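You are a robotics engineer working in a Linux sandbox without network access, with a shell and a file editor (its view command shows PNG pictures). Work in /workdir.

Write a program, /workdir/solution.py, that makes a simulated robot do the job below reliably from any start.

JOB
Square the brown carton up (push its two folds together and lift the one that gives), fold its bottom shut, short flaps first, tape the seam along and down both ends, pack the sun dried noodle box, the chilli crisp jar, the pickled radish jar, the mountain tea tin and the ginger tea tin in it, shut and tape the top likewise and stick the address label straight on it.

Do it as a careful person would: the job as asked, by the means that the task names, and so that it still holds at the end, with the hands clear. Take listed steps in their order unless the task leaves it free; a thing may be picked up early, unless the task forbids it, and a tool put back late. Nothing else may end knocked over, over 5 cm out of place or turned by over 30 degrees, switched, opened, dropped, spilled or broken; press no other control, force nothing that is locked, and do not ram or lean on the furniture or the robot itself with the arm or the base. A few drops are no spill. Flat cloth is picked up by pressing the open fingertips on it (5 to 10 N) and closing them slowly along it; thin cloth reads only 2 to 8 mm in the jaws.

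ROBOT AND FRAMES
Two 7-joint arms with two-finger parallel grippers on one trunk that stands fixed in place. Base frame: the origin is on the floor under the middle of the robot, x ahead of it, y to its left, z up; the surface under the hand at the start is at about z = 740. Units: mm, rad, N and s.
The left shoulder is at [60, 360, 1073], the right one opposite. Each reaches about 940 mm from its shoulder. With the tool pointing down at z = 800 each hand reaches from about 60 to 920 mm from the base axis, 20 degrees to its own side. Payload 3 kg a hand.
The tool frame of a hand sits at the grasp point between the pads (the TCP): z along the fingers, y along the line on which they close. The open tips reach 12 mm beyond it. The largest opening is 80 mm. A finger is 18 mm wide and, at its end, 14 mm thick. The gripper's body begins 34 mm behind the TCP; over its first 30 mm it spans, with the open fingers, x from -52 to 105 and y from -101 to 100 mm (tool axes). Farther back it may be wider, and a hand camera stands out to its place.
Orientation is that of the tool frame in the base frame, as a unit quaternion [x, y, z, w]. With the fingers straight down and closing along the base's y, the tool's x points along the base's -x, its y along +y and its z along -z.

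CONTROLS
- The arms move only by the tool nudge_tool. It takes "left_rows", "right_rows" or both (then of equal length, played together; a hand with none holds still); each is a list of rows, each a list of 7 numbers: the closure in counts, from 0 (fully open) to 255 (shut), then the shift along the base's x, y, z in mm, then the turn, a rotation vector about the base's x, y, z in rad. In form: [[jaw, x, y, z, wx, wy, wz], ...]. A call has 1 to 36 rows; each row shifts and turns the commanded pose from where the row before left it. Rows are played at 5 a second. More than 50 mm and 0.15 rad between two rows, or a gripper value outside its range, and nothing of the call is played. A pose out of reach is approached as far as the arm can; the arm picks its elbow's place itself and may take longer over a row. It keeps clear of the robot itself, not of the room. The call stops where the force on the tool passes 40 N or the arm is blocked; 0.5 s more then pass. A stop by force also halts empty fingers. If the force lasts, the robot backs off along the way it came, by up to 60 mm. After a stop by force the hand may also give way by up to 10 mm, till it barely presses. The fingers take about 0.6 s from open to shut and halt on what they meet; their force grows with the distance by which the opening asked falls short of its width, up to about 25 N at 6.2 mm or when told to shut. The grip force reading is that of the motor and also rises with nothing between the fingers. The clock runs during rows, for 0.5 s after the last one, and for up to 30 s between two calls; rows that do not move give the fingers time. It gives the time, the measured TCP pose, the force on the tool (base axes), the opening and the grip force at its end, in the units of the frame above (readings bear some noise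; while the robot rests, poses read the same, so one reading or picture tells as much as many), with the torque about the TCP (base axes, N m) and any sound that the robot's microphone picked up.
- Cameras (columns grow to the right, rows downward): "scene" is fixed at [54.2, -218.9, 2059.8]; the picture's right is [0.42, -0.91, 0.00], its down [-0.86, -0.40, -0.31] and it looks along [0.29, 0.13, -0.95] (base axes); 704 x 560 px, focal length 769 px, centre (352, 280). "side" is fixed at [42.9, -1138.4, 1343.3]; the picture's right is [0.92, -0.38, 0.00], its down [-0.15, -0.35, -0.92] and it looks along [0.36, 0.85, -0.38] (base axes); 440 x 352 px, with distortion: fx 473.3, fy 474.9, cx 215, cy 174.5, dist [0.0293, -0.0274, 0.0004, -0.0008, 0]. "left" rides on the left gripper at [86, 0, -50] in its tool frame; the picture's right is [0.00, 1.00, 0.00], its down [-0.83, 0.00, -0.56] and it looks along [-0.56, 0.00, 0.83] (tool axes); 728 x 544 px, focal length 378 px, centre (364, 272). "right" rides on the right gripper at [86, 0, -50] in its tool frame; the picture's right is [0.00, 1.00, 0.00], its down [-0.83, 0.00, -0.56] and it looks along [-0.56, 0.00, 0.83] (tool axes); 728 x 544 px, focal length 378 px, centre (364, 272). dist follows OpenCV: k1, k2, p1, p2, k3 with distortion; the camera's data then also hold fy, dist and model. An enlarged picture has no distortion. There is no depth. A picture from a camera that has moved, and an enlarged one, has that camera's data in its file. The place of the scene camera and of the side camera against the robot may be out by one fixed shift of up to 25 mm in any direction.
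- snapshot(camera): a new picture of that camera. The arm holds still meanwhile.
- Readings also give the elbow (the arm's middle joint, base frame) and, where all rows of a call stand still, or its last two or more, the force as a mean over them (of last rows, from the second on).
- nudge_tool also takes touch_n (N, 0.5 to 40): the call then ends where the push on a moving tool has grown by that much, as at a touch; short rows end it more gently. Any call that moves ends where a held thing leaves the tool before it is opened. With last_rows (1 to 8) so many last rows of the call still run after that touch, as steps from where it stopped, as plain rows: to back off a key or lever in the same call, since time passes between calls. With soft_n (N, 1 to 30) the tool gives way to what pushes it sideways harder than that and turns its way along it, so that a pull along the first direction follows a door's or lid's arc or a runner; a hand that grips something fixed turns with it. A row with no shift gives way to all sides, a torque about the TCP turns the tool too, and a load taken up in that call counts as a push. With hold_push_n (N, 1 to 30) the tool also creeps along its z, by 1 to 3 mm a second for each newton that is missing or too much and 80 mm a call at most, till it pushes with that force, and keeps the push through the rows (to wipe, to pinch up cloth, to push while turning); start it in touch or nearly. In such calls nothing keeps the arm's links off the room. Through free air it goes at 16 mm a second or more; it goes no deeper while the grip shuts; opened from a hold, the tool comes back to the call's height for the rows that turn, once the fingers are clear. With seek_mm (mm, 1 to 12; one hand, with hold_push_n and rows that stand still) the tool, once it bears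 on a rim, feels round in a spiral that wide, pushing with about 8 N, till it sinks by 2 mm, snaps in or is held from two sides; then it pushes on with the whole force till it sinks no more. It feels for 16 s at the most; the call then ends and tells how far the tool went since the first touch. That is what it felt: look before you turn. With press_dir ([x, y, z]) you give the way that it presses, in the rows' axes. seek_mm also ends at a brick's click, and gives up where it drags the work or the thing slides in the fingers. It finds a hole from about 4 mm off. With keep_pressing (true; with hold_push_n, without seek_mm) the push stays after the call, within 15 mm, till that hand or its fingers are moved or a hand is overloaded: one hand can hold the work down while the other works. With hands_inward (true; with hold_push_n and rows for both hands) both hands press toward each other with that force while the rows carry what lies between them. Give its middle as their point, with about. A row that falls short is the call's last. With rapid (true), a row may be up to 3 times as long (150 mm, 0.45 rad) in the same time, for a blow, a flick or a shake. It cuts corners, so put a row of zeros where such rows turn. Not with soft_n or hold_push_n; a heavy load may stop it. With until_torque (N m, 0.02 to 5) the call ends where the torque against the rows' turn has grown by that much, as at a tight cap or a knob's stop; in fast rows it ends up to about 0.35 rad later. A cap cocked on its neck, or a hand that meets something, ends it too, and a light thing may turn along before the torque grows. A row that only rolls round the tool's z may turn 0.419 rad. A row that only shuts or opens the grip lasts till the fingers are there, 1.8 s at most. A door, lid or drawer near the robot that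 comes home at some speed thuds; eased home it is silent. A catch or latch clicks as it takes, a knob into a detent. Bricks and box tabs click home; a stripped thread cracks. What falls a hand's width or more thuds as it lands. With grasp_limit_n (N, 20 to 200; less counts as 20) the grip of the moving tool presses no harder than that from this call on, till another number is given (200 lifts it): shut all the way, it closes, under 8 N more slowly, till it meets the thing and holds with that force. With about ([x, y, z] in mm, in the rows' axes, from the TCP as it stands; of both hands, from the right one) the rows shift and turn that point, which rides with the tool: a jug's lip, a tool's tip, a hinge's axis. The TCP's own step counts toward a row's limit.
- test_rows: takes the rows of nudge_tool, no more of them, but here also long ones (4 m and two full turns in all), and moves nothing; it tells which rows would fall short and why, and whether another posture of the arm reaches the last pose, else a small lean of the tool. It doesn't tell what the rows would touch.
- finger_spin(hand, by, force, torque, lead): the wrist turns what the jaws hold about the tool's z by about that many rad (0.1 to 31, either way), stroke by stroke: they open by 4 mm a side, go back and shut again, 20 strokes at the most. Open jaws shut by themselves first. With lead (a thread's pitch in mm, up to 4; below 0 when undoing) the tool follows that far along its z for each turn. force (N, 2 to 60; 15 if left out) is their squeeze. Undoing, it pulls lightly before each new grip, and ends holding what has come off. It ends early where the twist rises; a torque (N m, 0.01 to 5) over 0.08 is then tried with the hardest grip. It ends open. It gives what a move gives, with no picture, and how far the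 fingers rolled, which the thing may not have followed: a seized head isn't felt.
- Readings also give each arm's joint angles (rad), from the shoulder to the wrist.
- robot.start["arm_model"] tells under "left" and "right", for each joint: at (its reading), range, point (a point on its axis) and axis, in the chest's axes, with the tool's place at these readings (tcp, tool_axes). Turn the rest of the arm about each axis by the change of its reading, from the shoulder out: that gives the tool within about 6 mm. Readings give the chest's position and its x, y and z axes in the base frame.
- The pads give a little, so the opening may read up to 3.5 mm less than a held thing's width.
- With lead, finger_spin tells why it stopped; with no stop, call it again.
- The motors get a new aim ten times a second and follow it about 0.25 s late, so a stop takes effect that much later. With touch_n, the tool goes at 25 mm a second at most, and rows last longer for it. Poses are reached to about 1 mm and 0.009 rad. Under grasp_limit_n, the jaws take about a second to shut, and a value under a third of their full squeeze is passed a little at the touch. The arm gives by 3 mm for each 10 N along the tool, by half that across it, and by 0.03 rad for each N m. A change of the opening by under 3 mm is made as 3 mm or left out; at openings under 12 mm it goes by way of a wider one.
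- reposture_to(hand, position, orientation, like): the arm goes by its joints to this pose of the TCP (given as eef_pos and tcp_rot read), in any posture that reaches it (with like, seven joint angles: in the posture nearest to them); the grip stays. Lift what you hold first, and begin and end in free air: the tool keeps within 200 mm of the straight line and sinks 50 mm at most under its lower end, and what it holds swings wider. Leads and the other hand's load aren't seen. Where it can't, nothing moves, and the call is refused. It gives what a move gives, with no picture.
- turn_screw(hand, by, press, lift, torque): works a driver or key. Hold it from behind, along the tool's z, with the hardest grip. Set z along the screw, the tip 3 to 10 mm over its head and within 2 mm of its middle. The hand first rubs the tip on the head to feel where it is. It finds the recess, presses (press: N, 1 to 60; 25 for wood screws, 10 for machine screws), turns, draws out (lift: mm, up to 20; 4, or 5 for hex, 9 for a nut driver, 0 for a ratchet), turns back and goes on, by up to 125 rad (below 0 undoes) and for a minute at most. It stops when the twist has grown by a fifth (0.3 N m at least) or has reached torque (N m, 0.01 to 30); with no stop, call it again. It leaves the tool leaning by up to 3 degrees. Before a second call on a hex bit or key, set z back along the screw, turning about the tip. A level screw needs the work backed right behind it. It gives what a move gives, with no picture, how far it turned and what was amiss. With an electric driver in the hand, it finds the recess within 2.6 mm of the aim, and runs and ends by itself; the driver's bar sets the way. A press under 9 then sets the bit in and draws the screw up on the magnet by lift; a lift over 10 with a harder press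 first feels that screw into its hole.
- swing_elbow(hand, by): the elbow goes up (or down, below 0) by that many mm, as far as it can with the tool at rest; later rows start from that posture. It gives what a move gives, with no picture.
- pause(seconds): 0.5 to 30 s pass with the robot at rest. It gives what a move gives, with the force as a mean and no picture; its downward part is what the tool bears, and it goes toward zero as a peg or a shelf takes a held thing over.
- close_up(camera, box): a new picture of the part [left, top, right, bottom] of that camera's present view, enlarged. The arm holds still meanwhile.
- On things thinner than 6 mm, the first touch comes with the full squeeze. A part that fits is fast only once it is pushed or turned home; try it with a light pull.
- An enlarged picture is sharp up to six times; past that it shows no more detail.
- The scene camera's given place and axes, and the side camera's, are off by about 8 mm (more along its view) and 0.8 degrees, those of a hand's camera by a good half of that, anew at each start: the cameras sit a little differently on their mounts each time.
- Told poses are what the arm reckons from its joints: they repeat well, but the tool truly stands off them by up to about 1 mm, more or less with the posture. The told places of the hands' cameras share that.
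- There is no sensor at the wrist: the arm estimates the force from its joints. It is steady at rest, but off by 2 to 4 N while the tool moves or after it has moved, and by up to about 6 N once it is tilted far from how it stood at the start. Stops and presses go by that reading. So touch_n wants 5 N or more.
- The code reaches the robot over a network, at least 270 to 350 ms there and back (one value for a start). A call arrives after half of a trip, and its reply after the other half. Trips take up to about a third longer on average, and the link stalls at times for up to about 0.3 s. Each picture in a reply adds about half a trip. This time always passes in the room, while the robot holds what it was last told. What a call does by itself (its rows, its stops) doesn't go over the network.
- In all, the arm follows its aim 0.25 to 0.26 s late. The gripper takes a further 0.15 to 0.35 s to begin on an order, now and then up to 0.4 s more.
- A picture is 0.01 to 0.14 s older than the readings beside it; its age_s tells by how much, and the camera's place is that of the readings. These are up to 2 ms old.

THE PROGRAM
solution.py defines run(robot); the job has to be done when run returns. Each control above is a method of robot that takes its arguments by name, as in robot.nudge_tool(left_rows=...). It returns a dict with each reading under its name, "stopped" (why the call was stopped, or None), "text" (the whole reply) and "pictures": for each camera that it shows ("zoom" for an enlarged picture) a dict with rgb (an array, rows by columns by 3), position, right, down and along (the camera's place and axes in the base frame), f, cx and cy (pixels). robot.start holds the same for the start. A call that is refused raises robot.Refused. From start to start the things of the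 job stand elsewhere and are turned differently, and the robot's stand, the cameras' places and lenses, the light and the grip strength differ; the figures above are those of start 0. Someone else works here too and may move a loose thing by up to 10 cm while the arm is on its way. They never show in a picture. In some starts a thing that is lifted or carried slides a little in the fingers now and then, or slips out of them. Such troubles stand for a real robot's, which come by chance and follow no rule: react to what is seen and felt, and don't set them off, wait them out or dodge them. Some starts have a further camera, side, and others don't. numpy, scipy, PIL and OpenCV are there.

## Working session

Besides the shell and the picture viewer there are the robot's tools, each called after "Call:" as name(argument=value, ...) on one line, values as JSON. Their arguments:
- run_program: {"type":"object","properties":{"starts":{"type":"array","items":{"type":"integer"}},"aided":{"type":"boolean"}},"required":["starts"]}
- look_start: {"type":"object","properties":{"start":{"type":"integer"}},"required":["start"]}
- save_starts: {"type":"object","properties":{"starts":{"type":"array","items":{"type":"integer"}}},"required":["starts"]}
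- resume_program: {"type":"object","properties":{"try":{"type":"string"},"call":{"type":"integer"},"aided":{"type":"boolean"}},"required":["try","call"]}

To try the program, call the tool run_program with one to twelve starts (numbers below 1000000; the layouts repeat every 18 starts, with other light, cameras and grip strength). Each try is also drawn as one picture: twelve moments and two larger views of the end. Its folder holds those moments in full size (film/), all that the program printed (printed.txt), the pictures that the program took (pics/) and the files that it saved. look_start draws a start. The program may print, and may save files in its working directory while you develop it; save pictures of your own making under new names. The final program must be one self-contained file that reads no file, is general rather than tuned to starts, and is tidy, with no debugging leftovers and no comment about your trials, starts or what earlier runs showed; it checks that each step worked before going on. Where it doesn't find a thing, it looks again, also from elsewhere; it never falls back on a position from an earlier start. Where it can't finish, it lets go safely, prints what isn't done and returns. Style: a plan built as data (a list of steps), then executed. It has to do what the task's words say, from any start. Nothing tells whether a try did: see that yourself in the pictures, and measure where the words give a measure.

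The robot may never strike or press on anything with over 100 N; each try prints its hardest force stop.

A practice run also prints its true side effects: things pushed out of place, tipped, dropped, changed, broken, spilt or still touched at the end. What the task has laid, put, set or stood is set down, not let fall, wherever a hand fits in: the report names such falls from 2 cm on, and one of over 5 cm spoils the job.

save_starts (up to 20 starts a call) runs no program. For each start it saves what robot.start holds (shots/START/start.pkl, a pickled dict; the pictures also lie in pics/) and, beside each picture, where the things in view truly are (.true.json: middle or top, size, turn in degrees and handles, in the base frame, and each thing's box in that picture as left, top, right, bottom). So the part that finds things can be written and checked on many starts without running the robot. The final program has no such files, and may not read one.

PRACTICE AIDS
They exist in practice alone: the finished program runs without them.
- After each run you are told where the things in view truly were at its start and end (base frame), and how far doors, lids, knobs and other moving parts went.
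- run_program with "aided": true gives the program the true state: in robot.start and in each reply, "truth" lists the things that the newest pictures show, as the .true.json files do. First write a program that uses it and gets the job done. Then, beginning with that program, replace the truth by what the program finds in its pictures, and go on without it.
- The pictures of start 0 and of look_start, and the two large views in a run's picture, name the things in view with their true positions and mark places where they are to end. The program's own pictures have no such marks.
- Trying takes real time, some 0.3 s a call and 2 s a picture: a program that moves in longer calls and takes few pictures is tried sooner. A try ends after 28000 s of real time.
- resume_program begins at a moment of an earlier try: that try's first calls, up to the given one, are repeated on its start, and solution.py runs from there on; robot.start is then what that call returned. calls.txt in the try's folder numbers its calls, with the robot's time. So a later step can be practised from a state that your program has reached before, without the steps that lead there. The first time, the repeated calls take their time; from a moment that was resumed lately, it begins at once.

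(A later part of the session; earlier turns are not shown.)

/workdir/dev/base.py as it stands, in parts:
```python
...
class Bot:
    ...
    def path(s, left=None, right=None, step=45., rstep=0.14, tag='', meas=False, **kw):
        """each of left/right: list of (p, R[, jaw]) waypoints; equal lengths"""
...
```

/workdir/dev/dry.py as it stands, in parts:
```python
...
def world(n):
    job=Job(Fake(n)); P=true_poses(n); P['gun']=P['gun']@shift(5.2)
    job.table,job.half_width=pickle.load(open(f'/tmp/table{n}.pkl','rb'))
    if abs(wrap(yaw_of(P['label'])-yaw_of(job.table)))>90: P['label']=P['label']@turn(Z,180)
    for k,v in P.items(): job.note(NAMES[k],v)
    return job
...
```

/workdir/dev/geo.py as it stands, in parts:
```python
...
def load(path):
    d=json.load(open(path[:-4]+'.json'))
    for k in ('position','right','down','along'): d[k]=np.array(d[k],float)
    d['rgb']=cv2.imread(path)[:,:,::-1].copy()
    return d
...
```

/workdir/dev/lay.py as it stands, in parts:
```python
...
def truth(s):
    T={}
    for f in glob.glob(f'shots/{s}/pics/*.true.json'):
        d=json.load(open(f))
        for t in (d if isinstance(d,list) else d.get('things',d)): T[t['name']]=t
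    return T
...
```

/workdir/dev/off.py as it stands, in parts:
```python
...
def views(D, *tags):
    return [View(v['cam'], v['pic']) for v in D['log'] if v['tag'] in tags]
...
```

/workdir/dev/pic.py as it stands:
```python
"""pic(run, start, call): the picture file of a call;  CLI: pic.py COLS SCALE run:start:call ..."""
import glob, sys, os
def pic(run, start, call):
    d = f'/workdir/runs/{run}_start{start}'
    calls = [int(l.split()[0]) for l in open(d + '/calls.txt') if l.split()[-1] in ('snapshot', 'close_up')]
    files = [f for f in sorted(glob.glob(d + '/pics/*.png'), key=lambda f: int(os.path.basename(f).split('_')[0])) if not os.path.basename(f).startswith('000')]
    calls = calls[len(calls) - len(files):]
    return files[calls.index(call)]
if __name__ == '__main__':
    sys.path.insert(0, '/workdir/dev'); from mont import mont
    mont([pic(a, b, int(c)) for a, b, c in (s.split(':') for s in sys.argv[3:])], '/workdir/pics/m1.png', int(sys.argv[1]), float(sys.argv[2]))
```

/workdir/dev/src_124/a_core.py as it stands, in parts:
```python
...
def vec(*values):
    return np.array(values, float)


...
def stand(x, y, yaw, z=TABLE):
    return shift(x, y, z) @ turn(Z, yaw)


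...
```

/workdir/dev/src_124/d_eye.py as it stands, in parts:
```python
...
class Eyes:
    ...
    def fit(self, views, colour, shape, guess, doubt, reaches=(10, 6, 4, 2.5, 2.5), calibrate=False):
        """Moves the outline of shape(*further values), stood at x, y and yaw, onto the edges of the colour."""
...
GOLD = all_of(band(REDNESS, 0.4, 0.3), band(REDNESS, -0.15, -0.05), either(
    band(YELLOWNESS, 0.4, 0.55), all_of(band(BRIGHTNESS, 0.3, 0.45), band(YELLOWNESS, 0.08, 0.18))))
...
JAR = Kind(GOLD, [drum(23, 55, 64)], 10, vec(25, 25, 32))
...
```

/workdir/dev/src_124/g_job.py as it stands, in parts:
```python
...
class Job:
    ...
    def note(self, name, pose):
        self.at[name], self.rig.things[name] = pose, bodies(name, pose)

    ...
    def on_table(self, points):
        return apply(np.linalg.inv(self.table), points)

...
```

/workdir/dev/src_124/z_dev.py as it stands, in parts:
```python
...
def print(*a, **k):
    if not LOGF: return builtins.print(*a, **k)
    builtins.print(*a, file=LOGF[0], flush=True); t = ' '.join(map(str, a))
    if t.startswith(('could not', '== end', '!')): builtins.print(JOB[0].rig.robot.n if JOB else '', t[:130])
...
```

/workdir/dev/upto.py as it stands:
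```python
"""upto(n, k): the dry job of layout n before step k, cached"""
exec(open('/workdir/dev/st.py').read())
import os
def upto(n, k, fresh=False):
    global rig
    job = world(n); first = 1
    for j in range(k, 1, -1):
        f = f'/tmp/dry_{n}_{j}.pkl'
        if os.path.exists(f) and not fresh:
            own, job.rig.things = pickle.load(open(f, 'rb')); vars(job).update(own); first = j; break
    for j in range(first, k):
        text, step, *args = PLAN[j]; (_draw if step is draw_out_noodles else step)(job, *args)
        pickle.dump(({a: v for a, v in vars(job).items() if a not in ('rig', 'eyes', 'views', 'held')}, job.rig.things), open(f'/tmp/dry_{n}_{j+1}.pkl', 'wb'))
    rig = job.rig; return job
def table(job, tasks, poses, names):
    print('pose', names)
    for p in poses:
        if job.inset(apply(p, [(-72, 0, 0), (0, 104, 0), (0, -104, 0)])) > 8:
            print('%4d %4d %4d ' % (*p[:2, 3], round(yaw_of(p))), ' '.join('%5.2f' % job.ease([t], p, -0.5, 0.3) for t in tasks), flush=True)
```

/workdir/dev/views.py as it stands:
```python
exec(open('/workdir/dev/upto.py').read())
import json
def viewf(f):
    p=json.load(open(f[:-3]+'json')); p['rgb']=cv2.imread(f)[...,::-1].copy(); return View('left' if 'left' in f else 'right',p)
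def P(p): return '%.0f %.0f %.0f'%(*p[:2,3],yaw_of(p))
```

```bash
cd /workdir; cat > /tmp/e9.py <<'E'
exec(open('/workdir/dev/views.py').read())
import re
for n in range(18):
    job=world(n); T=truth(n)
    print(n,[(k,job.on_table(vec(*t['centre']))[:2].round().tolist(),t.get('size')) for k,t in T.items() if 'centre' in t and job.on_table(vec(*t['centre']))[0]>450 and job.on_table(vec(*t['centre']))[0]<800])
for d in sorted(glob.glob('/workdir/runs/12[0-4]_start*')):
    run,start=re.findall(r'(\d+)_start(\d+)',d)[0]; start=int(start)
    if os.path.exists(d+'/state07.pkl'):
        job=load(run,start,7); r=[(g,job.on_table(job.at[g][:3,3])[:2].round().tolist()) for g in job.goods if job.on_table(job.at[g][:3,3])[0]>400]
        if r: print(start%18,start,r)
d='/workdir/runs/124_start167/pics/'
from pic import pic
job=load('124',167,6); job.note('radish jar',stand(403,175,0)); print({n:P(p) for n,p in job.at.items()})
V=[viewf(pic('124',167,c)) for c in (206,212)]
for st in ([266,170,0],[368,130,0]): print(job.eyes.fit(V,GOLD,lambda:JAR.parts,vec(*st),(20,20,.01),(12,8,5,3,2.5,2.5)))
E
cd dev; OMP_NUM_THREADS=1 PYTHONPATH=. python3 /tmp/e9.py
```

```text
Traceback (most recent call last):
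  File "/tmp/e9.py", line 1, in <module>
    exec(open('/workdir/dev/views.py').read())
    ~~~~^^^^^^^^^^^^^^^^^^^^^^^^^^^^^^^^^^^^^^
  File "<string>", line 1, in <module>
  File "<string>", line 2, in <module>
  File "<string>", line 2, in <module>
  File "<string>", line 2, in <module>
  File "<string>", line 1, in <module>
  File "<string>", line 3, in <module>
  File "<string>", line 6, in <module>
ModuleNotFoundError: No module named 'cv2'
```

```bash
cd /workdir; wc -l src/*.py; cat src/g_job.py
```

```text
   141 src/a_core.py
    94 src/b_arm.py
   275 src/c_rig.py
   308 src/d_eye.py
   346 src/e_carton.py
   276 src/g_job.py
   534 src/h_steps.py
    30 src/i_run.py
   133 src/z_dev.py
  2137 total


# ---------------------------------------------------------------- what is known about the work

BODIES = {name: [(shift(z=KINDS[name].size[2]), KINDS[name].size['jar' in name:])] for name in GOODS}
BODIES.update({
    'gun': [(shift(z=29), (50, 29)), (shift(-125, -27.3, 29), (65, 13, 17)), (shift(75, -45, 29), (40, 28, 29))],
    'label': [(shift(33, 0, 37.5), (60, 60, 37.5)), (shift(z=74), (50, 31, 1))],
    'leaflet': [(shift(48, 0, 133) @ turn(Y, 20), (5, 210, 141))],
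    'flat': [(shift(z=7), (118, 169, 7))]})
STRAIGHT = (0, 0, 0, 0)             # angles of the left, right, far and near flaps


def bodies(name, pose):
    return [(pose @ offset, half) for offset, half in BODIES[name]]


def is_standing(carton):
    return carton[2, 2] > 0.5


def carton_boxes(carton, flaps):
    if not is_standing(carton):
        return [(carton, (74, 104, 119))]
    height = carton[2, 3] - TABLE
    return [(carton @ shift(z=-height) @ offset, half) for offset, half in standing_boxes(height, *flaps)]


def filling(boxes):
    return np.vstack([cloud(box) for box in boxes])


def lying_at(pose):
    return stand(*pose[:2, 3], yaw_of(pose), TABLE + 74) @ turn(Y, -90)


def look_pose(target, bearing, elevation, range_):
    """The tool pose from which the hand's camera looks at the target."""
    c, s = cos_sin(elevation)
    camera = shift(*target) @ turn(Z, bearing) @ shift(-range_ * c, 0, range_ * s)
    return camera @ turn(Y, elevation - 56) @ DOWN @ shift(-86, 0, 50)


class Task(NamedTuple):
    """Something to be done on the carton."""
    variants: object                # gives the lists of moves that would do it, for a pose of the carton
    flaps: tuple = STRAIGHT         # the most room that the flaps take meanwhile
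    touching: tuple = WORK
    loads: dict = {}


class Held(NamedTuple):
    hand: str
    name: str
    way_back: list


class Job:
    def __init__(self, robot):
        self.rig, self.eyes = Rig(robot), Eyes()
        self.at = {}                                # the poses of the things on the table
        self.table = self.half_width = None
        self.bench = None                           # where the flat is to be squared up
        self.carton, self.flaps = None, STRAIGHT
        self.bound = []                             # the pose that it is being brought to, if any
        self.seams = 0                              # how many of its seams are taped
        self.homes = {}                             # for each seam, where the gun lay when it was taken
        self.skew = 0                               # of its walls, when it was last seen lying
        self.views = []                             # the last ones that showed it
        self.pinch = None                           # the hand that holds the label, and the side of its camera
        self.barred = []                            # poses of the carton at which the present step was out of reach
        self.held = None                            # a hand, the thing that it holds, and moves that put it back

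    def note(self, name, pose):
        self.at[name], self.rig.things[name] = pose, bodies(name, pose)

    def forget(self, name):
        del self.at[name], self.rig.things[name]

    def note_carton(self, pose, flaps):
        self.carton, self.flaps, self.rig.things['carton'] = pose, tuple(flaps), carton_boxes(pose, flaps)

    @property
    def goods(self):
        return [name for name in GOODS if name in self.at]

    def on_table(self, points):
        return apply(np.linalg.inv(self.table), points)

    def inset(self, points):
        """How far the outermost of the points lies inside the table's near and side edges."""
        x, y, _ = self.on_table(points).T
        return min(x.min(), self.half_width - np.abs(y).max())

    # ------------------------------------------------------------ looking

    def snap(self, hand):
        return View(hand, self.rig.robot.snapshot(camera=hand)['pictures'][hand])

    def look(self, hand, poses):
        """A view from the first of the poses that is easy to reach, as a list; empty if none can be reached."""
        if any(load and load[0] == hand for load in (self.pinch, self.held)):
            return []
        try:
            self.rig.perform([[go(hand, (pose, 80))] for pose in poses], ())
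        except OutOfReach:
            return []
        return [self.snap(hand)]

    def look_round(self, target, bearing=50, range_=430):
        """A view of the target from each hand. Things that have been moved meanwhile are noted."""
        views = [view for hand in HANDS for view in self.look(hand, [
            look_pose(target, -SIDE[hand] * (bearing + aside), elevation, range_)
            for elevation in (56, 68) for aside in (0, -15, 15, -30, 30)])]
        for name in [name for name in GOODS + ('gun', 'label') if name in self.at]:
            self.track(views, name, 30)
        return views

    def seek(self, views, name, frame, size):
        """Seeks a thing before the leaflet and apart from the things that are known."""
        def allowed(points):
            before = apply(np.linalg.inv(self.at['leaflet']), points)
            free = (before[..., 0] < -15) | (np.abs(before[..., 1]) > 225)
            for other in set(self.at) & {'gun', *GOODS} - {name}:
                apart = 200 if other == 'gun' and name in GOODS[1:] else 42
                free &= np.linalg.norm(points[..., :2] - self.at[other][:2, 3], axis=-1) > apart
            return free
        return find(self.eyes, views, name, frame, size, allowed)

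    def track(self, views, name, least=0):
        """Notes where the thing is now, if that is at least so far from its last place. False if it isn't seen."""
        sight = self.seek(views, name, self.at[name], 2 * [140 + 1.3 * np.abs(KINDS[name].parts[0][:, :2]).max()])
        moved = distance(sight.pose, self.at[name])
        seen = sight.support > (0.3 if moved < 20 else 0.6)
        if seen and moved >= least:
            self.note(name, sight.pose)
        return seen

    def see(self, name):
        """Looks at a thing from both hands, and from elsewhere till they show it."""
        views = []
        for bearing in (50, 20, 80):
            views += self.look_round(self.at[name][:3, 3], bearing, 430 if name in ('flat', 'gun') else 330)
            if self.track(views[-2:], name) or self.track(views, name):
                return self.at[name]
        raise Trouble('the %s is not to be seen' % name)

    def fit_carton(self, views, pose, flaps):
        if is_standing(pose):
            shape, further, doubt = standing_parts(pose[2, 3] - TABLE), flaps, [5] * 4
        else:
            shape, further, doubt = lying_parts(self.seams > 0), [0], [30]
        return find_carton(self.eyes, views, shape, np.r_[pose[:2, 3], yaw_of(pose), further], np.r_[30, 30, 15, doubt])

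    def see_carton(self, flaps, poses=None):
        """Notes how the carton stands or lies, which should be like one of the poses, and how its flaps lean."""
        views, poses = [], poses or [self.carton]
        self.rig.things['carton'] += [box for pose in poses for box in carton_boxes(pose, flaps)]
        for bearing, range_ in ((50, 430), (25, 480), (75, 480)):
            views += self.look_round(vec(*np.mean(poses, axis=0)[:2, 3], TABLE + 90), bearing, range_)
            sight, pose = max(((self.fit_carton(views, pose, flaps), pose) for pose in poses), key=lambda fit: fit[0].support)
            if sight.support > 0.5:
                self.views, self.bound = views, []
                if is_standing(pose):
                    return self.note_carton(stand(*sight.values[:3], pose[2, 3]), sight.values[3:])
                self.skew = sight.values[3]
                return self.note_carton(lying_at(sight.pose), STRAIGHT)
        raise Trouble('the carton is not to be seen as it should be')

    def bring(self, moves, goal, flaps=STRAIGHT):
        """Plays moves that bring the carton to the goal, and looks where they left it."""
        try:
            self.rig.play(moves)
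        except Trouble as trouble:
            self.bound = [] if isinstance(trouble, OutOfReach) else [goal]
            raise
        self.note_carton(goal, flaps)
        self.see_carton(flaps)

    def approach(self, name, plan, options, touching=WORK):
        """Hovers over a thing till a look confirms its place. Gives the best option and the rest of its moves."""
        for _ in range(4):
            planned = self.at[name]
            index, moves = self.rig.prepare([plan(planned, *option) for option in options], touching + (name,))
            self.rig.play(moves[:2])
            if not self.track([self.snap(*moves[0].ways)], name):
                self.see(name)
            elif distance(planned, self.at[name]) < 10:
                return options[index], plan(self.at[name], *options[index])[2:]
        raise Trouble('the %s is not to be seen' % name)

    # ------------------------------------------------------------ choosing places for the carton

    def ease(self, tasks, carton, floor, enough):
        """The score of the hardest of the tasks with the carton at that pose."""
        things, loads = dict(self.rig.things), self.rig.loads
        score = enough
        if any(distance(pose, carton) < 20 for pose in self.barred):
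            return -1
        for task in tasks:
            self.rig.things['carton'], self.rig.loads = carton_boxes(carton, task.flaps), task.loads
            score = min(score, (gap(self.rig.boxes(task.touching + WORK), filling(self.rig.things['carton'])) - 2) / 40)
            if score > floor:
                score = min(score, self.rig.choose(task.variants(carton), task.touching, floor, score)[0])
            if score <= floor:
                break
        self.rig.things, self.rig.loads = things, loads
        return score

    def station(self, tasks, near, later=()):
        """A pose on the table, not far from the given one, at which the tasks are easy, if possible the later ones too."""
        poses = [stand(x, y, yaw, near[2, 3]) for x in range(380, 800, 20) for y in range(-360, 60, 25)
                 for yaw in np.arange(-52.5, 50, 7.5)]
        poses = [pose for pose in poses if self.inset(apply(pose, [(-72, 0, 0), (0, 104, 0), (0, -104, 0)])) > 8]
        poses.sort(key=lambda pose: distance(pose, near))
        for wanted, candidates, floor in [([*later, *tasks], poses[:200], 0.13)] * bool(later) + [(tasks, poses[::2], 0)]:
            best = floor, None
            for count, pose in enumerate(candidates):
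                if best[1] is not None and best[0] >= 0.24 - 0.0006 * count:
                    break
                score = self.ease(wanted, pose, best[0], 0.24)
                best = (score, pose) if score > best[0] else best
            if best[1] is not None:
                return best[1]
        raise OutOfReach('there is no place for the carton where the arms can work on it')

    def stage(self, tasks, near, least=0, harder=()):
        """Brings the standing carton to where the tasks are easy, unless they score over `least` where it is."""
        for limit in (least, least / 2, 0):
            if self.ease(tasks, self.carton, limit, 0.15) > limit:
                return
            if max(self.flaps) > -25:
                continue
            carried = Task(lambda goal: carries(self.carton, goal), self.flaps)
            goal = self.station(tasks + [carried], stand(*near, self.carton[2, 3]), harder)
            self.bring(self.rig.prepare(carried.variants(goal))[1], goal, self.flaps)

    def do(self, task):
        try:
            self.rig.perform(task.variants(self.carton), task.touching)
        except OutOfReach:
            self.barred.append(self.carton)
            raise

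    # ------------------------------------------------------------ letting go

    def put_back(self):
        self.rig.perform([self.held.way_back], tuple(self.rig.things))
        self.held, self.rig.loads = None, {}

    def withdraw(self):
        """Takes the hands off the work, whatever they were doing."""
        rig = self.rig
        if self.held:
            hand, name, way_back = self.held
            rig.nudge(go(hand, rig.aim[hand], wait=1))
            if rig.jaws[hand] or rig.width(hand) < 15:
                self.note(name, shift(*(rig.aim[hand] - strokes(way_back)[hand][0])[:2, 3]) @ self.at[name])
                self.held, rig.loads = None, {}
        for hand in HANDS:
            here = rig.aim[hand]
            if not (self.held and hand == self.held.hand) and rig.jaws[hand] == 0 and rig.width(hand) > 1:
                rig.nudge(go(hand, (here, rig.width(hand) + 10), squeeze=FIRM))
                rig.nudge(go(hand, here @ shift(z=-40), step=10, slack=40))
        for hand in HANDS[::-1] * 2:
            try:
                rig.park(hand)
            except Trouble:
                continue
        if self.held:
            self.put_back()

    def review(self):
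        """Looks what a failed step has done to the carton."""
        if self.carton is not None:
            self.see_carton(self.flaps, [self.carton] + self.bound)
```

```bash
cd /workdir; cat src/d_eye.py
```

```text
# ---------------------------------------------------------------- seeing

def block(low, high):
    """The corners of a box."""
    return np.array([(x, y, z) for x in (low[0], high[0]) for y in (low[1], high[1]) for z in (low[2], high[2])], float)


def drum(radius, low, high):
    return np.array([(*np.multiply(radius, cos_sin(a)), z) for a in range(0, 360, 15) for z in (low, high)])


def ramp(values, zero, one):
    return np.clip((values - zero) / (one - zero), 0, 1)


def tint(red, yellow, spread):
    """How near a pixel's tone (redness, yellowness, brightness; the table's is 0) comes to this colour."""
    return lambda tone: ramp(np.hypot(tone[..., 0] - red, tone[..., 1] - yellow), spread * 1.5, spread * 0.5)


def either(*colours):
    return lambda tone: np.max([colour(tone) for colour in colours], axis=0)


class View:
    """A picture of a hand's camera, taken with the jaws open."""

    def __init__(self, hand, picture):
        self.hand, self.focal, self.centre = hand, picture['f'], vec(picture['cx'] - 0.5, picture['cy'] - 0.5)
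        self.pose = shift(*picture['position'])
        self.pose[:3, :3] = np.column_stack([picture['right'], picture['down'], picture['along']])
        red, green, blue = np.log(cv2.GaussianBlur(np.float32(picture['rgb']), (0, 0), 0.7) + 4).transpose(2, 0, 1)
        tone = np.dstack([red - green, green - blue, green])
        rows, columns = np.indices(green.shape)
        self.open = np.float32((rows < self.centre[1] + 0.27 * self.focal) | (abs(columns - self.centre[0]) < 0.32 * self.focal))
        grey = tone[(np.abs(tone[..., :2]).max(-1) < 0.14) & (green > 4.4) & (self.open > 0)]
        grey = grey[grey[:, :2].sum(1) < np.percentile(grey[:, :2].sum(1), 70)] if len(grey) > 99 else vec(0, 0, 5)[None]
        self.tone = tone - np.float32(np.median(grey, axis=0))

    def project(self, points, mount):
        """`mount` is how the camera sits off its told place: a shift and a rotation vector in degrees."""
        seen = apply(np.linalg.inv(self.pose), points) - mount[:3]
        seen = seen - np.cross(np.radians(mount[3:]), seen)
        return self.centre + self.focal * seen[..., :2] / np.maximum(seen[..., 2:], 20)


def sample(image, pixels):
    return cv2.remap(image, np.float32(np.clip(pixels, -9, 9999)), None, cv2.INTER_LINEAR)


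def outline_points(parts):
    """Points on the outline of convex parts in a picture: weights on their corners, and outward normals."""
    corners, cover = np.vstack(parts), np.zeros((1400, 1600), np.uint8)
    weights, normals, first = [], [], 0
    for part in parts:
        hull = cv2.convexHull(np.float32(part), returnPoints=False).ravel() + first
        cv2.fillConvexPoly(cover, np.int32(np.round((corners[hull] + 400) * 8)), 1, shift=3)
        for a, b in zip(hull, np.roll(hull, -1)):
            edge = corners[b] - corners[a]
            count = int(np.clip(np.linalg.norm(edge) / 4 + 0.5, 0, 200))
            for share in (np.arange(count) + 0.5) / max(count, 1):
                weights.append(np.bincount([a, b], [1 - share, share], len(corners)))
                normals.append(unit([edge[1], -edge[0]]))
        first += len(part)
    weights, normals = np.reshape(weights, (-1, len(corners))), np.reshape(normals, (-1, 2))
    column, row = np.clip(np.int32(weights @ corners + 2.5 * normals + 400.5), 0, [1599, 1399]).T
    return weights[cover[row, column] == 0], normals[cover[row, column] == 0]


class Sight(NamedTuple):
    values: np.ndarray              # x, y, yaw and what else the shape takes
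    support: float                  # the share of the outline at which the pictures show an edge

    @property
    def pose(self):
        return stand(*self.values[:3])


class Eyes:
    """Finds things in the pictures of the hands' cameras."""

    def __init__(self):
        self.mount = {hand: np.zeros(6) for hand in HANDS}

    def chart(self, views, colour, height, frame, size, cell):
        """A grid about the frame on a level plane; for each point its share of the colour and whether it is seen."""
        xs, ys = [np.arange(-half, half + 1, cell) for half in size]
        points = apply(frame, np.stack(np.broadcast_arrays(xs[:, None], ys[None], height), -1))
        total = count = 0
        for view in views:
            pixels = view.project(points, self.mount[view.hand])
            seen = sample(view.open, pixels)
            total, count = total + seen * sample(np.float32(colour(view.tone)), pixels), count + seen
        return points, np.dstack([total / np.maximum(count, 0.5), np.minimum(count, 1)])

    def spot(self, views, colour, height, patches, rims, frame, size, yaws, cell=3, allowed=None):
        """Where level patches show most of the colour and their rims least: (x, y, yaw, contrast)."""
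        def stencil(polygons, yaw):
            mask = np.zeros((2 * reach + 1,) * 2, np.float32)
            for polygon in polygons:
                hull = cv2.convexHull(np.float32(apply(turn(Z, yaw), polygon)[:, 1::-1] / cell + reach))
                cv2.fillConvexPoly(mask, np.int32(hull * 8), 1, shift=3)
            return mask

        def mean(mask, unseen):
            sums = cv2.filter2D(chart, -1, mask / mask.sum(), borderType=cv2.BORDER_CONSTANT)
            return sums[..., 0] / (sums[..., 1] + unseen * (1 - sums[..., 1]))

        points, chart = self.chart(views, colour, height, frame, size, cell)
        reach, best = int(np.linalg.norm(np.vstack(rims)[:, :2], axis=1).max() / cell) + 1, []
        barred = 0 if allowed is None else 2 * ~allowed(points)
        for yaw in yaws:
            inside = stencil(patches, yaw)
            match = mean(inside, 0.5) - mean(stencil(rims, yaw) * (1 - inside), 0.04) - barred
            k = np.unravel_index(match.argmax(), match.shape)
            best.append((*points[k][:2], yaw_of(frame) + yaw, match[k]))
        return vec(*max(best, key=lambda found: found[3]))

    def fit(self, views, colour, shape, guess, doubt, reaches=(10, 6, 4, 2.5, 2.5), calibrate=False):
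        """Moves the outline of shape(*further values), stood at x, y and yaw, onto the edges of the colour."""
        def corners(state, view):
            parts = apply(stand(*state[:3]), np.vstack(shape(*state[3:n])))
            return view.project(parts, state[n:].reshape(2, 6)[HANDS.index(view.hand)])

        n, maps = len(guess), [np.float32(colour(view.tone)) for view in views]
        state = prior = np.concatenate([guess, *self.mount.values()])
        doubt = np.r_[doubt, [4, 4, 4, 0.45, 0.45, 0.45] * 2][:n + 12 * calibrate]
        cuts = np.cumsum([len(part) for part in shape(*guess[3:])])[:-1]
        for reach in reaches:
            slopes, offsets, strengths, whole = [], [], [], 0
            for view, image in zip(views, maps):
                here = corners(state, view)
                weights, normals = outline_points(np.split(here, cuts))
                steps = np.arange(-reach - 2.5, reach + 2.6, 0.5)
                across = (weights @ here)[:, None] + steps[:, None] * normals[:, None]
                seen = sample(view.open, across).min(1) > 0.9 if len(across) else []
                if np.any(seen):
                    whole = max(whole, len(seen))
                    drop = cv2.filter2D(sample(image, across[seen]), -1, vec(1, 1, 1, 1, 1, 0, -1, -1, -1, -1, -1)[None] / 5)
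                    best = np.argmax(drop[:, 5:-5] * (1 - 0.3 * np.abs(steps[5:-5]) / reach), axis=1) + 5
                    moved = [corners(state + 0.1 * step, view) - here for step in np.eye(len(state))[:len(doubt)]]
                    slopes.append(np.einsum('pc,kcd,pd->pk', weights[seen], moved, normals[seen], optimize=True) / 0.1)
                    offsets.append(steps[best])
                    strengths.append(drop[np.arange(len(best)), best])
            if not slopes:
                return Sight(state[:n], 0)
            slopes, offsets, strengths = np.vstack(slopes), np.concatenate(offsets), np.concatenate(strengths)
            change, drift = np.zeros(len(doubt)), (state - prior)[:len(doubt)]
            for scale in (reach, reach / 2, reach / 3, reach / 3):
                weighted = slopes.T * ramp(strengths, 0.2, 0.5) / (1 + ((offsets - slopes @ change) / scale) ** 2) / 4
                change = np.linalg.solve(weighted @ slopes + np.diag(doubt ** -2.0), weighted @ offsets - drift / doubt ** 2)
            state = state + np.r_[change, np.zeros(len(state) - len(doubt))]
        self.mount = dict(zip(HANDS, state[n:].reshape(2, 6)))
        shown = (strengths > 0.3) & (np.abs(offsets - slopes @ change) < 1.6)
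        return Sight(state[:n], shown.sum() / max(len(shown), 0.8 * whole))


# ---------------------------------------------------------------- the things, as the cameras see them

def band(channel, zero, one):
    """A colour that grows with a mix of redness, yellowness and brightness."""
    return lambda tone: ramp(tone @ np.float32(channel), zero, one)


def all_of(*colours):
    return lambda tone: np.prod([colour(tone) for colour in colours], axis=0)


def solid(colour):
    """The colour with the gaps in its print filled."""
    return lambda tone: cv2.morphologyEx(np.float32(colour(tone)), cv2.MORPH_CLOSE, np.ones((21, 21)))


REDNESS, YELLOWNESS, BRIGHTNESS = np.eye(3)
BROWN = tint(0.23, 0.32, 0.17)
RED = all_of(band(REDNESS, 0.35, 0.65), band((-0.15, 1, 0), 0.2, 0.08))
GREEN = band(REDNESS, -0.1, -0.3)
ORANGE = all_of(band(REDNESS, 0.42, 0.55), band(YELLOWNESS, 0.3, 0.45))
GOLD = all_of(band(REDNESS, 0.4, 0.3), band(REDNESS, -0.15, -0.05), either(
    band(YELLOWNESS, 0.4, 0.55), all_of(band(BRIGHTNESS, 0.3, 0.45), band(YELLOWNESS, 0.08, 0.18))))
BLUE = all_of(band((1, 1, 0), -0.25, -0.5), band(YELLOWNESS, -0.08, -0.2))
WHITE = all_of(band(BRIGHTNESS, 0, 0.3), tint(0, 0, 0.12))
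GREY = all_of(band(BRIGHTNESS, -0.9, -0.6), tint(0, 0, 0.17))
WARM = band((1, 1, 0), 0.02, 0.09)


class Kind(NamedTuple):
    colour: object
    parts: list                     # convex bodies that show the colour, in the thing's frame on the table
    period: float                   # the turn after which it looks the same
    size: np.ndarray = None         # half sizes
    mark: object = None             # a colour that tells it from other things, if its own does not


TIN = [block((-21.7, -21.7, 0), (21.7, 21.7, 68))], 90, vec(23.5, 23.5, 34)
JAR = Kind(GOLD, [drum(23, 55, 64)], 10, vec(25, 25, 32))
KINDS = {
    'noodle box': Kind(either(BLUE, tint(0.06, 0.17, 0.09)), [block((-57, -21, 2), (57, 21, 40))], 180, vec(58, 22, 20),
                       solid(BLUE)),
    'chilli jar': JAR, 'radish jar': JAR, 'mountain tin': Kind(GREEN, *TIN), 'ginger tin': Kind(ORANGE, *TIN),
    'gun': Kind(RED, [drum(36.2, 54, 55), block((-187.6, -36.3, 15), (-60.4, -18.3, 44))], 360),
    'label': Kind(WHITE, [block((-50, -31, 75), (50, 31, 75.5))], 180),
    'flat': Kind(BROWN, [np.array([(x, y, z) for x in (-118, 118) for y, z in
                                   ((168.4, 3), (168.4, 4), (30, 10), (-167.2, 13.5), (-167.2, 3))])], 180)}
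GOODS = tuple(KINDS)[:5]
ROOM = stand(600, -100, 0), (480, 560)              # where the work may lie: frame and half sizes


def find(eyes, views, name, frame=ROOM[0], size=ROOM[1], allowed=None):
    """Seeks a thing in a part of the table. Of the yaws that look the same it gets the one nearest to the frame's."""
    kind = KINDS[name]
    tops = [part[part[:, 2] > part[:, 2].max() - 11] for part in kind.parts]
    rims = [top + 9 * np.sign(top - top.mean(0)) for top in tops]
    yaws = np.arange(-kind.period / 2, kind.period / 2, 10 if kind.period <= 90 else 5) if kind.period > 10 else [0]
    guess = eyes.spot(views, kind.mark or kind.colour, np.mean([top[:, 2].mean() for top in tops]), tops, rims,
                      frame, size, yaws, 4 if name in ('flat', 'gun') else 3, allowed)
    best, doubt = Sight(guess[:3], 0), (20, 20, 10 if len(yaws) > 1 else 0.01)
    nearby = [guess[:3] + sign * offset for offset in 15 * np.eye(3)[:2 + (len(yaws) > 1)] for sign in (1, -1)]
    for k, start in enumerate([guess[:3], np.r_[frame[:2, 3], yaw_of(frame)], *nearby]):
        if guess[3] > 0.2 and (k < 2 or best.support < 0.5):
            sight = eyes.fit(views, kind.colour, lambda: kind.parts, start, doubt, (12, 8, 5, 3, 2.5, 2.5))
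            if sight.support > best.support and (allowed is None or allowed(sight.pose[:3, 3])):
                best = sight
    return best


def find_table(eyes, views, flat):
    """Its frame, in the middle of the near edge with x across that edge, and half its width."""
    def slab(half, near=0, far=140):
        return block((near, -half, -3), (far, half, 0))

    guess = eyes.spot(views, either(GREY, BROWN), 0, [slab(365)], [slab(405, -40)], flat, (600, 640), range(-45, 46, 3), 8,
                      lambda points: np.linalg.norm(points - flat[:3, 3], axis=-1) < 330)
    return eyes.fit(views, GREY, lambda half: [slab(half, 0, 3000)], np.r_[guess[:3], 365], (30, 30, 10, 20), (20, 12, 6, 3))


def find_leaflet(eyes, views, table):
    """The middle of its foot, with x away from the robot."""
    guess = eyes.spot(views, all_of(WARM, GREY), 0, [block((0, -210, 0), (25, 210, 0))], [block((-20, -240, 0), (25, 240, 0))],
                      table @ shift(420), (130, 400), (-2, 0, 2), 3,
                      lambda points: (np.abs(apply(np.linalg.inv(table), points) - (420, -30, 0)) < 90).all(-1))
    plate = np.array([(x, y, z) for x, z in ((3, 0), (14, 30)) for y in (-210, 210)], float)
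    return eyes.fit(views, WARM, lambda: [plate], guess[:3], (10, 20, 1), (6, 4, 2.5))


HINGES = [(turn(Z, 90) @ shift(102, 0, 44), 66.5), (turn(Z, -90) @ shift(102, 0, 44), 66.5),
          (shift(72, 0, 48), 96.3), (turn(Z, 180) @ shift(72, 0, 48), 96.3)]


def standing_boxes(height, *flaps):
    """A carton whose frame is that high over the table, with its left, right, far and near flaps leaning outward."""
    return [(shift(z=height / 2 + 24.5), (72.3, 101.3, height / 2 + 24.5))] + [
        (shift(z=height) @ hinge @ turn(Y, angle) @ shift(z=35.5), (2, half, 35.5)) for (hinge, half), angle in zip(HINGES, flaps)]


def standing_parts(height):
    return lambda *flaps: [apply(pose, block(-vec(*half), half)) for pose, half in standing_boxes(height, *flaps)]


def lying_parts(shut):
    """A carton on its side, with its far end shut or open. Its upper wall lies `skew` to the left of the lower."""
    def shape(skew):
        shear = np.array([X, Y, (0, skew / 147, math.sqrt(max(1 - (skew / 140) ** 2, 0.01)))])
        return [part @ shear - skew / 2 * Y for part in parts]

    parts = [block((-46, -103.5, 0), (46, 103.5, 147)), block((-118, -98, 0), (52 if shut else 118, 98, 147)),
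             block((-115, -103.5, 8), (46 if shut else 115, 103.5, 139))]
    return shape


def flap_angles(eyes, views, shape, values):
    """The carton's values, with each flap turned to where its outline covers the most brown and the least else."""
    def cover(view, parts):
        mask = np.zeros(view.open.shape, np.uint8)
        for part in parts:
            hull = cv2.convexHull(np.float32(view.project(apply(stand(*values[:3]), part), eyes.mount[view.hand])))
            cv2.fillConvexPoly(mask, np.int32(hull), 1)
        return mask > 0

    values, gains = values.copy(), [(BROWN(view.tone) - 0.5) * view.open for view in views]
    for k in (2, 3, 0, 1) * 2:
        parts, angles = shape(*values[3:]), np.r_[values[3 + k], -85:120:10]
        free = [gain * ~cover(view, parts[:k + 1] + parts[k + 2:]) for view, gain in zip(views, gains)]
        scores = [sum(gain[cover(view, [shape(*[angle] * 4)[k + 1]])].sum() for view, gain in zip(views, free)) for angle in angles]
        values[3 + k] = angles[np.argmax(scores - 1.5 * np.abs(angles - angles[0]) - 150 * (angles != angles[0]))]
    return values


def find_carton(eyes, views, shape, guess, doubt):
    """Seeks the carton where it is expected, then all round that place."""
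    def fitted(start, reaches):
        sights = [eyes.fit(views, BROWN, shape, start, doubt, reaches + (10, 6, 4, 2.5, 2.5))]
        if len(start) == 7:
            turned = flap_angles(eyes, views, shape, sights[0].values)
            sights += [eyes.fit(views, BROWN, shape, turned, doubt)] if any(turned != sights[0].values) else []
        return sights

    sights = fitted(guess, (16,))
    if max(sight.support for sight in sights) < 0.65:
        body = shape(*guess[3:])[0]
        rough = eyes.spot(views, BROWN, body[:, 2].mean(), [body], [body + 50 * np.sign(body)], stand(*guess[:3]),
                          (330, 330), [0], 6)
        starts = [(*rough[:2], guess[2] + yaw) for yaw in (0, 20, -20, 40, -40)]
        for start in starts + [guess[:3] + sign * offset for offset in (35 * X, 35 * Y) for sign in (1, -1)]:
            sights += fitted(np.r_[start, guess[3:]], (40, 30, 20, 14))
    return max(sights, key=lambda sight: sight.support)
```

```bash
cd /workdir; cat src/c_rig.py src/i_run.py; cat dev/views.py
```

```text
# ---------------------------------------------------------------- moving

GENTLE, FIRM = 20, 200                # limits of the grip


class Move(NamedTuple):
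    ways: dict                      # for one or both hands, equally long lists of poses or of (pose, opening)
    step: float = 45                # the longest row
    width: tuple = None             # the openings between which the jaws must then hold something
    sound: str = None               # what must be heard during it
    unless: str = None              # it is left out if this was heard during the move before
    touch: float = None             # the force at which it ends early
    guard: float = None             # the force at which it has met something and fails
    push: float = None              # the force with which the fingers bear down during it
    squeeze: float = None           # the hardest grip from here on
    stay: bool = False              # only the jaws move, wherever the move before has left the hand
    wait: float = 0                 # seconds to hold still afterwards
    slack: float = 0                # by how much the arm may fall short of its end
    joints: dict = {}               # the postures in which hands begin, if they have to travel here first


def go(hand, *points, **options):
    return Move({hand: points}, **options)


def both(place, *values, **options):
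    """A move of both hands through place(hand, value) for each value."""
    return Move({hand: [place(hand, value) for value in values] for hand in HANDS}, **options)


def pose_of(point):
    return point[0] if isinstance(point, tuple) else point


def strokes(moves):
    """Equally long lists of the poses through which the moves lead each hand."""
    now = {hand: pose_of(way[0]) for move in moves[::-1] for hand, way in move.ways.items()}
    ways = {hand: [] for move in moves for hand in move.ways}
    for move in moves:
        count = len(next(iter(move.ways.values())))
        for k in range(count - 1, -1, -3)[::-1]:
            now.update({hand: pose_of(way[k]) for hand, way in move.ways.items()})
            for hand in ways:
                ways[hand].append(now[hand])
    return {hand: [pose_of(next(m.ways[hand][0] for m in moves if hand in m.ways))] + way for hand, way in ways.items()}


def sweep(moves, loads={}):
    """Spheres that fill the room through which the moves lead the hands and what they hold."""
    tracks, bodies = {}, {}
    for move in moves:
        for hand, way in move.ways.items():
            for point in way:
                if isinstance(point, tuple) or hand not in bodies:
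                    bodies[hand] = np.vstack([HAND_BODY, fingers(point[1] if isinstance(point, tuple) else 0),
                                              *loads.get(hand, ())])
                tracks.setdefault(hand, []).append(np.c_[apply(pose_of(point), bodies[hand][:, :3]), bodies[hand][:, 3]])
    return np.vstack([np.linspace(a, b, int(np.abs(b - a).max() / 15) + 2)[1:].reshape(-1, 4)
                      for track in tracks.values() for a, b in zip(track[:1] + track, track)])


PARKED = {hand: shift(310, 550 * SIDE[hand], HIGH + 80) @ DOWN for hand in HANDS}
PARKED_JOINTS = vec(0, -0.9, 0, 2.7, 0, 1.4, 0)
SHOULDER_ROOM = 160                 # the robot lets no arm come nearer to the other one's shoulder
SHORTFALLS = ('out of reach', 'other arm')          # the robot's words for why an arm did not get all the way
GROUND = ('table', 'flat')
WORK = GROUND + ('carton',)


class Rig:
    """The robot, with the poses and openings that its hands were last told."""

    def __init__(self, robot):
        self.robot, self.now = robot, robot.start
        self.arms = {h: Arm(robot.start['arm_model'][h], robot.start['chest position']) for h in HANDS}
        self.aim = {h: self.pose(h) for h in HANDS}
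        self.jaws = {h: 80 for h in HANDS}
        self.loads = {}                             # spheres round what a hand holds
        self.heard = ''                             # during the last move
        self.things = {'table': [(shift(z=TABLE - 500), (3000, 3000, 510))],       # boxes that the arms avoid
                       'trunk': [(shift(-360), (200, 150, 3000))]
                       + [(shift(50, 360 * SIDE[h], 640), (85, 85, 300)) for h in HANDS]}

    def pose(self, hand):
        T = shift(*self.now[hand + '_eef_pos'])
        T[:3, :3] = Rotation.from_quat(self.now[hand + '_tcp_rot']).as_matrix()
        return T

    def joints(self, hand):
        return np.array(self.now[hand + '_joint angles'])

    def force(self, hand):
        return np.array(self.now[hand + '_force'])

    def width(self, hand):
        return self.now[hand + '_grip_width']

    def outline(self, hand, joints=None):
        return self.arms[hand].outline(self.joints(hand) if joints is None else joints, self.loads.get(hand, ()))

    def boxes(self, without=()):
        return [box for name, boxes in self.things.items() if name not in without for box in boxes]

    def nudge(self, move):
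        """Plays one move. False if it ended at a touch."""
        if move.unless and move.unless in self.heard:
            return True
        rows, aim = {h: [] for h in move.ways}, dict(self.aim)
        for points in zip(*move.ways.values()):
            goals = {}
            for hand, point in zip(rows, points):
                goals[hand], self.jaws[hand] = point if isinstance(point, tuple) else (point, self.jaws[hand])
                if move.push:
                    goals[hand] = shift(z=aim[hand][2, 3] - goals[hand][2, 3]) @ goals[hand]
                if move.stay:
                    goals[hand] = aim[hand]
            n = max(row_count(aim[h], goals[h], move.step, 0.14) for h in rows)
            for hand in rows:
                closure = round(255 * (1 - self.jaws[hand] / 80))
                rows[hand] += [[closure] + (np.concatenate(difference(aim[hand], goals[hand])) / n).tolist()] * n
            aim.update(goals)
        forces = {'touch_n': move.touch or move.guard, 'hold_push_n': move.push, 'grasp_limit_n': move.squeeze}
        options = {name: force for name, force in forces.items() if force}
        self.heard, stop = '', None
        for first in range(0, max(map(len, rows.values())), 36):
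            self.now = self.robot.nudge_tool(**{h + '_rows': rows[h][first:first + 36] for h in rows}, **options)
            self.heard += ''.join(line for line in self.now['text'].splitlines() if line.startswith('heard'))
            stop = self.now['stopped'] or next((why for why in SHORTFALLS if why in self.now['text']), None)
            if stop:
                break
        self.aim = {h: self.pose(h) for h in HANDS} if stop or move.push else aim
        near = stop and any(why in stop for why in SHORTFALLS) and all(distance(self.aim[h], aim[h]) < move.slack for h in rows)
        if stop and not near and not (move.touch and ('as much as was asked' in stop or 'passed its limit' in stop)):
            raise Trouble(stop)
        if move.width and not all(move.width[0] < self.width(h) < move.width[1] for h in rows):
            raise Trouble('the jaws do not hold what they should')
        if move.sound and move.sound not in self.heard:
            raise Trouble('no %s was heard' % move.sound)
        for _ in range(math.ceil(move.wait / 30)):
            self.now = self.robot.pause(seconds=min(move.wait, 30))
        return not stop

    def rehearse(self, moves):
        """Asks the robot whether its arms can follow the moves from where they are."""
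        ways = strokes([Move({hand: [self.aim[hand]] for hand in strokes(moves)})] + moves)
        while len(next(iter(ways.values()))) > 37:
            detours = [[distance(a, b) + distance(b, c) - distance(a, c) for a, b, c in zip(way, way[1:], way[2:])]
                       for way in ways.values()]
            for way in ways.values():
                del way[1 + np.argmin(np.sum(detours, axis=0))]
        verdict = self.robot.test_rows(**{hand + '_rows': [[0, *np.concatenate(difference(a, b)).tolist()]
                                                           for a, b in zip(way, way[1:])] for hand, way in ways.items()})['text']
        if 'fall short' in verdict:
            raise OutOfReach(verdict)

    def rise(self, hand):
        if self.aim[hand][2, 3] < HIGH - 60:
            self.nudge(go(hand, raised(self.aim[hand])))

    def route(self, hand, goal, other):
        """A way through free air to these joint angles, past the other arm's outline: (score, joint angles on it)."""
        arm, here = self.arms[hand], self.joints(hand)
        for spread, count in ((0, 1), (0.35, 60), (0.7, 200)):
            via = (here + goal) / 2 + np.random.default_rng(0).normal(0, spread, (count, 7))
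            via = np.clip(via, *(arm.limits + [0.15, -0.15]).T)
            paths = np.concatenate([np.linspace(here, via, 9, axis=1)[:, 1:], np.linspace(via, goal, 9, axis=1)[:, 1:]], 1)
            room = np.minimum(self.room(hand, paths[:, :-1], True), arm_room(self.outline(hand, paths[:, :-1]), other).min(1))
            score = np.minimum(room, 0.6) - 0.02 * np.abs(np.diff(paths, axis=1)).sum((1, 2)) + 0.02 * np.abs(goal - here).sum()
            if score.max() > 0.45:
                break
        return score.max(), paths[np.argmax(score)]

    def travel(self, hand, pose, goal):
        """Goes to the pose, which the joint angles `goal` reach, in hops that keep the arm on a clear route."""
        score, path = self.route(hand, goal, self.outline(OTHER[hand]))
        if score < 0:
            raise OutOfReach('no clear way for the %s arm' % hand)
        for k, joints in enumerate(path):
            last = k == len(path) - 1
            corner = k == 7 and not np.allclose(2 * joints, path[6] + path[8])
            if last or corner or np.abs(path[k + 1] - self.joints(hand)).max() > 0.9:
                place, R = (pose[:3, 3], pose[:3, :3]) if last else self.arms[hand].forward(joints)[:2]
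                try:
                    self.now = self.robot.reposture_to(hand=hand, position=place.tolist(), like=joints.tolist(),
                                                       orientation=Rotation.from_matrix(R).as_quat().tolist())
                except self.robot.Refused as refusal:
                    if last:
                        raise OutOfReach(str(refusal))
                self.aim[hand] = self.pose(hand)
                if self.now['stopped']:
                    raise Trouble(self.now['stopped'])

    def park(self, hand):
        self.rise(hand)
        if np.linalg.norm(difference(self.aim[hand], PARKED[hand])[0]) > 10:
            self.travel(hand, PARKED[hand], self.arms[hand].solve(PARKED_JOINTS[None], PARKED[hand], 20)[0][0])

    def room(self, hand, paths, carried=False):
        """A score for the room that joint paths leave between the things and the links, or the whole arm."""
        centres, radii = self.outline(hand, paths)
        count = None if carried else LINK_BEADS
        shoulder = shift(*self.arms[OTHER[hand]].shoulder), (SHOULDER_ROOM, SHOULDER_ROOM)
        gaps = np.min([box_distance(box, centres[..., :count, :], radii[:count]).min(1) for box in self.boxes() + [shoulder]], axis=0)
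        return (gaps / np.where(np.arange(gaps.shape[1]) < LINK_BEADS, 100, 80)).min(1)

    def postures(self, hand, stroke):
        """The best few distinct joint paths along the stroke, and their scores: over 0 is feasible, 0.6 is easy."""
        arm = self.arms[hand]
        paths, margin = arm.follow(np.vstack([self.joints(hand), arm.seeds(39)]), np.array(stroke))
        twist = 0.03 * np.abs(paths[..., [0, 2]]).max(1).sum(1) + 0.015 * np.abs(paths[..., 4]).max(1)
        good = np.argsort(-margin)[:max(1, (margin > 0).sum())]
        paths, score = paths[good], np.minimum(margin[good], 0.6)
        score = np.minimum(score, self.room(hand, paths)) + 0.05 - twist[good]
        keep = []
        for i in np.argsort(-score):
            if len(keep) < 6 and all(np.abs(paths[i, 0] - paths[k, 0]).max() > 0.3 for k in keep):
                keep.append(i)
        return paths[keep], score[keep]

    def rate(self, moves, touching=WORK, floor=-np.inf):
        """The score of the moves and the joint angles to begin them with. Gives up on scores under `floor`."""
        clear, options = (gap(self.boxes(touching), sweep(moves, self.loads)) - 2) / 40, {}
        if clear <= floor:
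            return clear, None
        for hand, stroke in filled(strokes(moves), 70, 0.3).items():
            paths, scores = options[hand] = self.postures(hand, stroke)
            if scores[0] <= floor:
                return scores[0], None
        if len(options) == 1:
            return min(clear, scores.max()), {hand: paths[np.argmax(scores), 0]}
        first = list(takewhile(lambda move: list(move.ways) == list(moves[0].ways)[:1], moves))
        alone = len(*filled(strokes(first), 70, 0.3).values()) - 1 if first else 0
        (left, left_scores), (right, right_scores) = options['left'], options['right']
        room = arm_room(self.outline('left', left[:, None, alone::2]), self.outline('right', right[None, :, alone::2]))
        room, scores = room.min(-1), np.minimum.outer(left_scores, right_scores)
        score = np.minimum(scores, room)
        i, k = np.unravel_index(np.argmax(score + 0.05 * (room + np.add.outer(left_scores, right_scores))), score.shape)
        return min(clear, score[i, k]), {'left': left[i, 0], 'right': right[k, 0]}

    def choose(self, variants, touching=WORK, floor=-np.inf, enough=0.35):
        """Of several lists of moves, the best one: (score, index, joint angles)."""
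        best = floor, None, None
        for index, moves in enumerate(variants):
            score, joints = self.rate(moves, touching, best[0])
            if score > best[0]:
                best = score, index, joints
            if best[0] >= enough:
                break
        return best

    def prepare(self, variants, touching=WORK):
        """The best variant's index and moves. The first move of each hand tells the posture to travel into."""
        _, index, joints = self.choose(variants, touching, 0)
        if index is None:
            raise OutOfReach('the arms cannot reach their work')
        return index, [move._replace(joints={h: joints.pop(h) for h in move.ways if h in joints}) for move in variants[index]]

    def play(self, moves):
        waiting = {hand for move in moves for hand in move.joints}
        for k, move in enumerate(moves):
            for hand, joints in move.joints.items():
                other = OTHER[hand]
                self.rise(hand)
                if other in waiting or all(other not in m.ways for m in moves):
                    self.park(other)
                self.travel(hand, pose_of(move.ways[hand][0]), joints)
                waiting.remove(hand)
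                if not waiting and len(moves) > k + 2:
                    self.rehearse(moves[k:])
            self.nudge(move)

    def perform(self, variants, touching=WORK):
        self.play(self.prepare(variants, touching)[1])


def attempt(job, text, step, *arguments):
    """Tries a step up to four times. After a failure it takes the hands off the work, looks at it anew and, if the
    arms found no way, makes room."""
    job.barred, cramped = [], False
    for failures in range(4):
        try:
            if failures:
                job.review()
            if cramped and job.bench is not None:
                clear_goods(job, insist=False)
            step(job, *arguments)
            return True
        except (Trouble, job.rig.robot.Refused) as trouble:
            print('could not %s: %s' % (text, trouble))
            cramped = isinstance(trouble, OutOfReach)
        try:
            job.withdraw()
        except (Trouble, job.rig.robot.Refused) as trouble:
            print('could not take the hands away: %s' % trouble)
    return False


def run(robot):
    job = Job(robot)
    for done, entry in enumerate(PLAN):
        if not attempt(job, *entry):
            print('not done: ' + '; '.join(text for text, *_ in PLAN[done:]))
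            return
exec(open('/workdir/dev/upto.py').read())
import json
def viewf(f):
    p=json.load(open(f[:-3]+'json')); p['rgb']=cv2.imread(f)[...,::-1].copy(); return View('left' if 'left' in f else 'right',p)
def P(p): return '%.0f %.0f %.0f'%(*p[:2,3],yaw_of(p))
```

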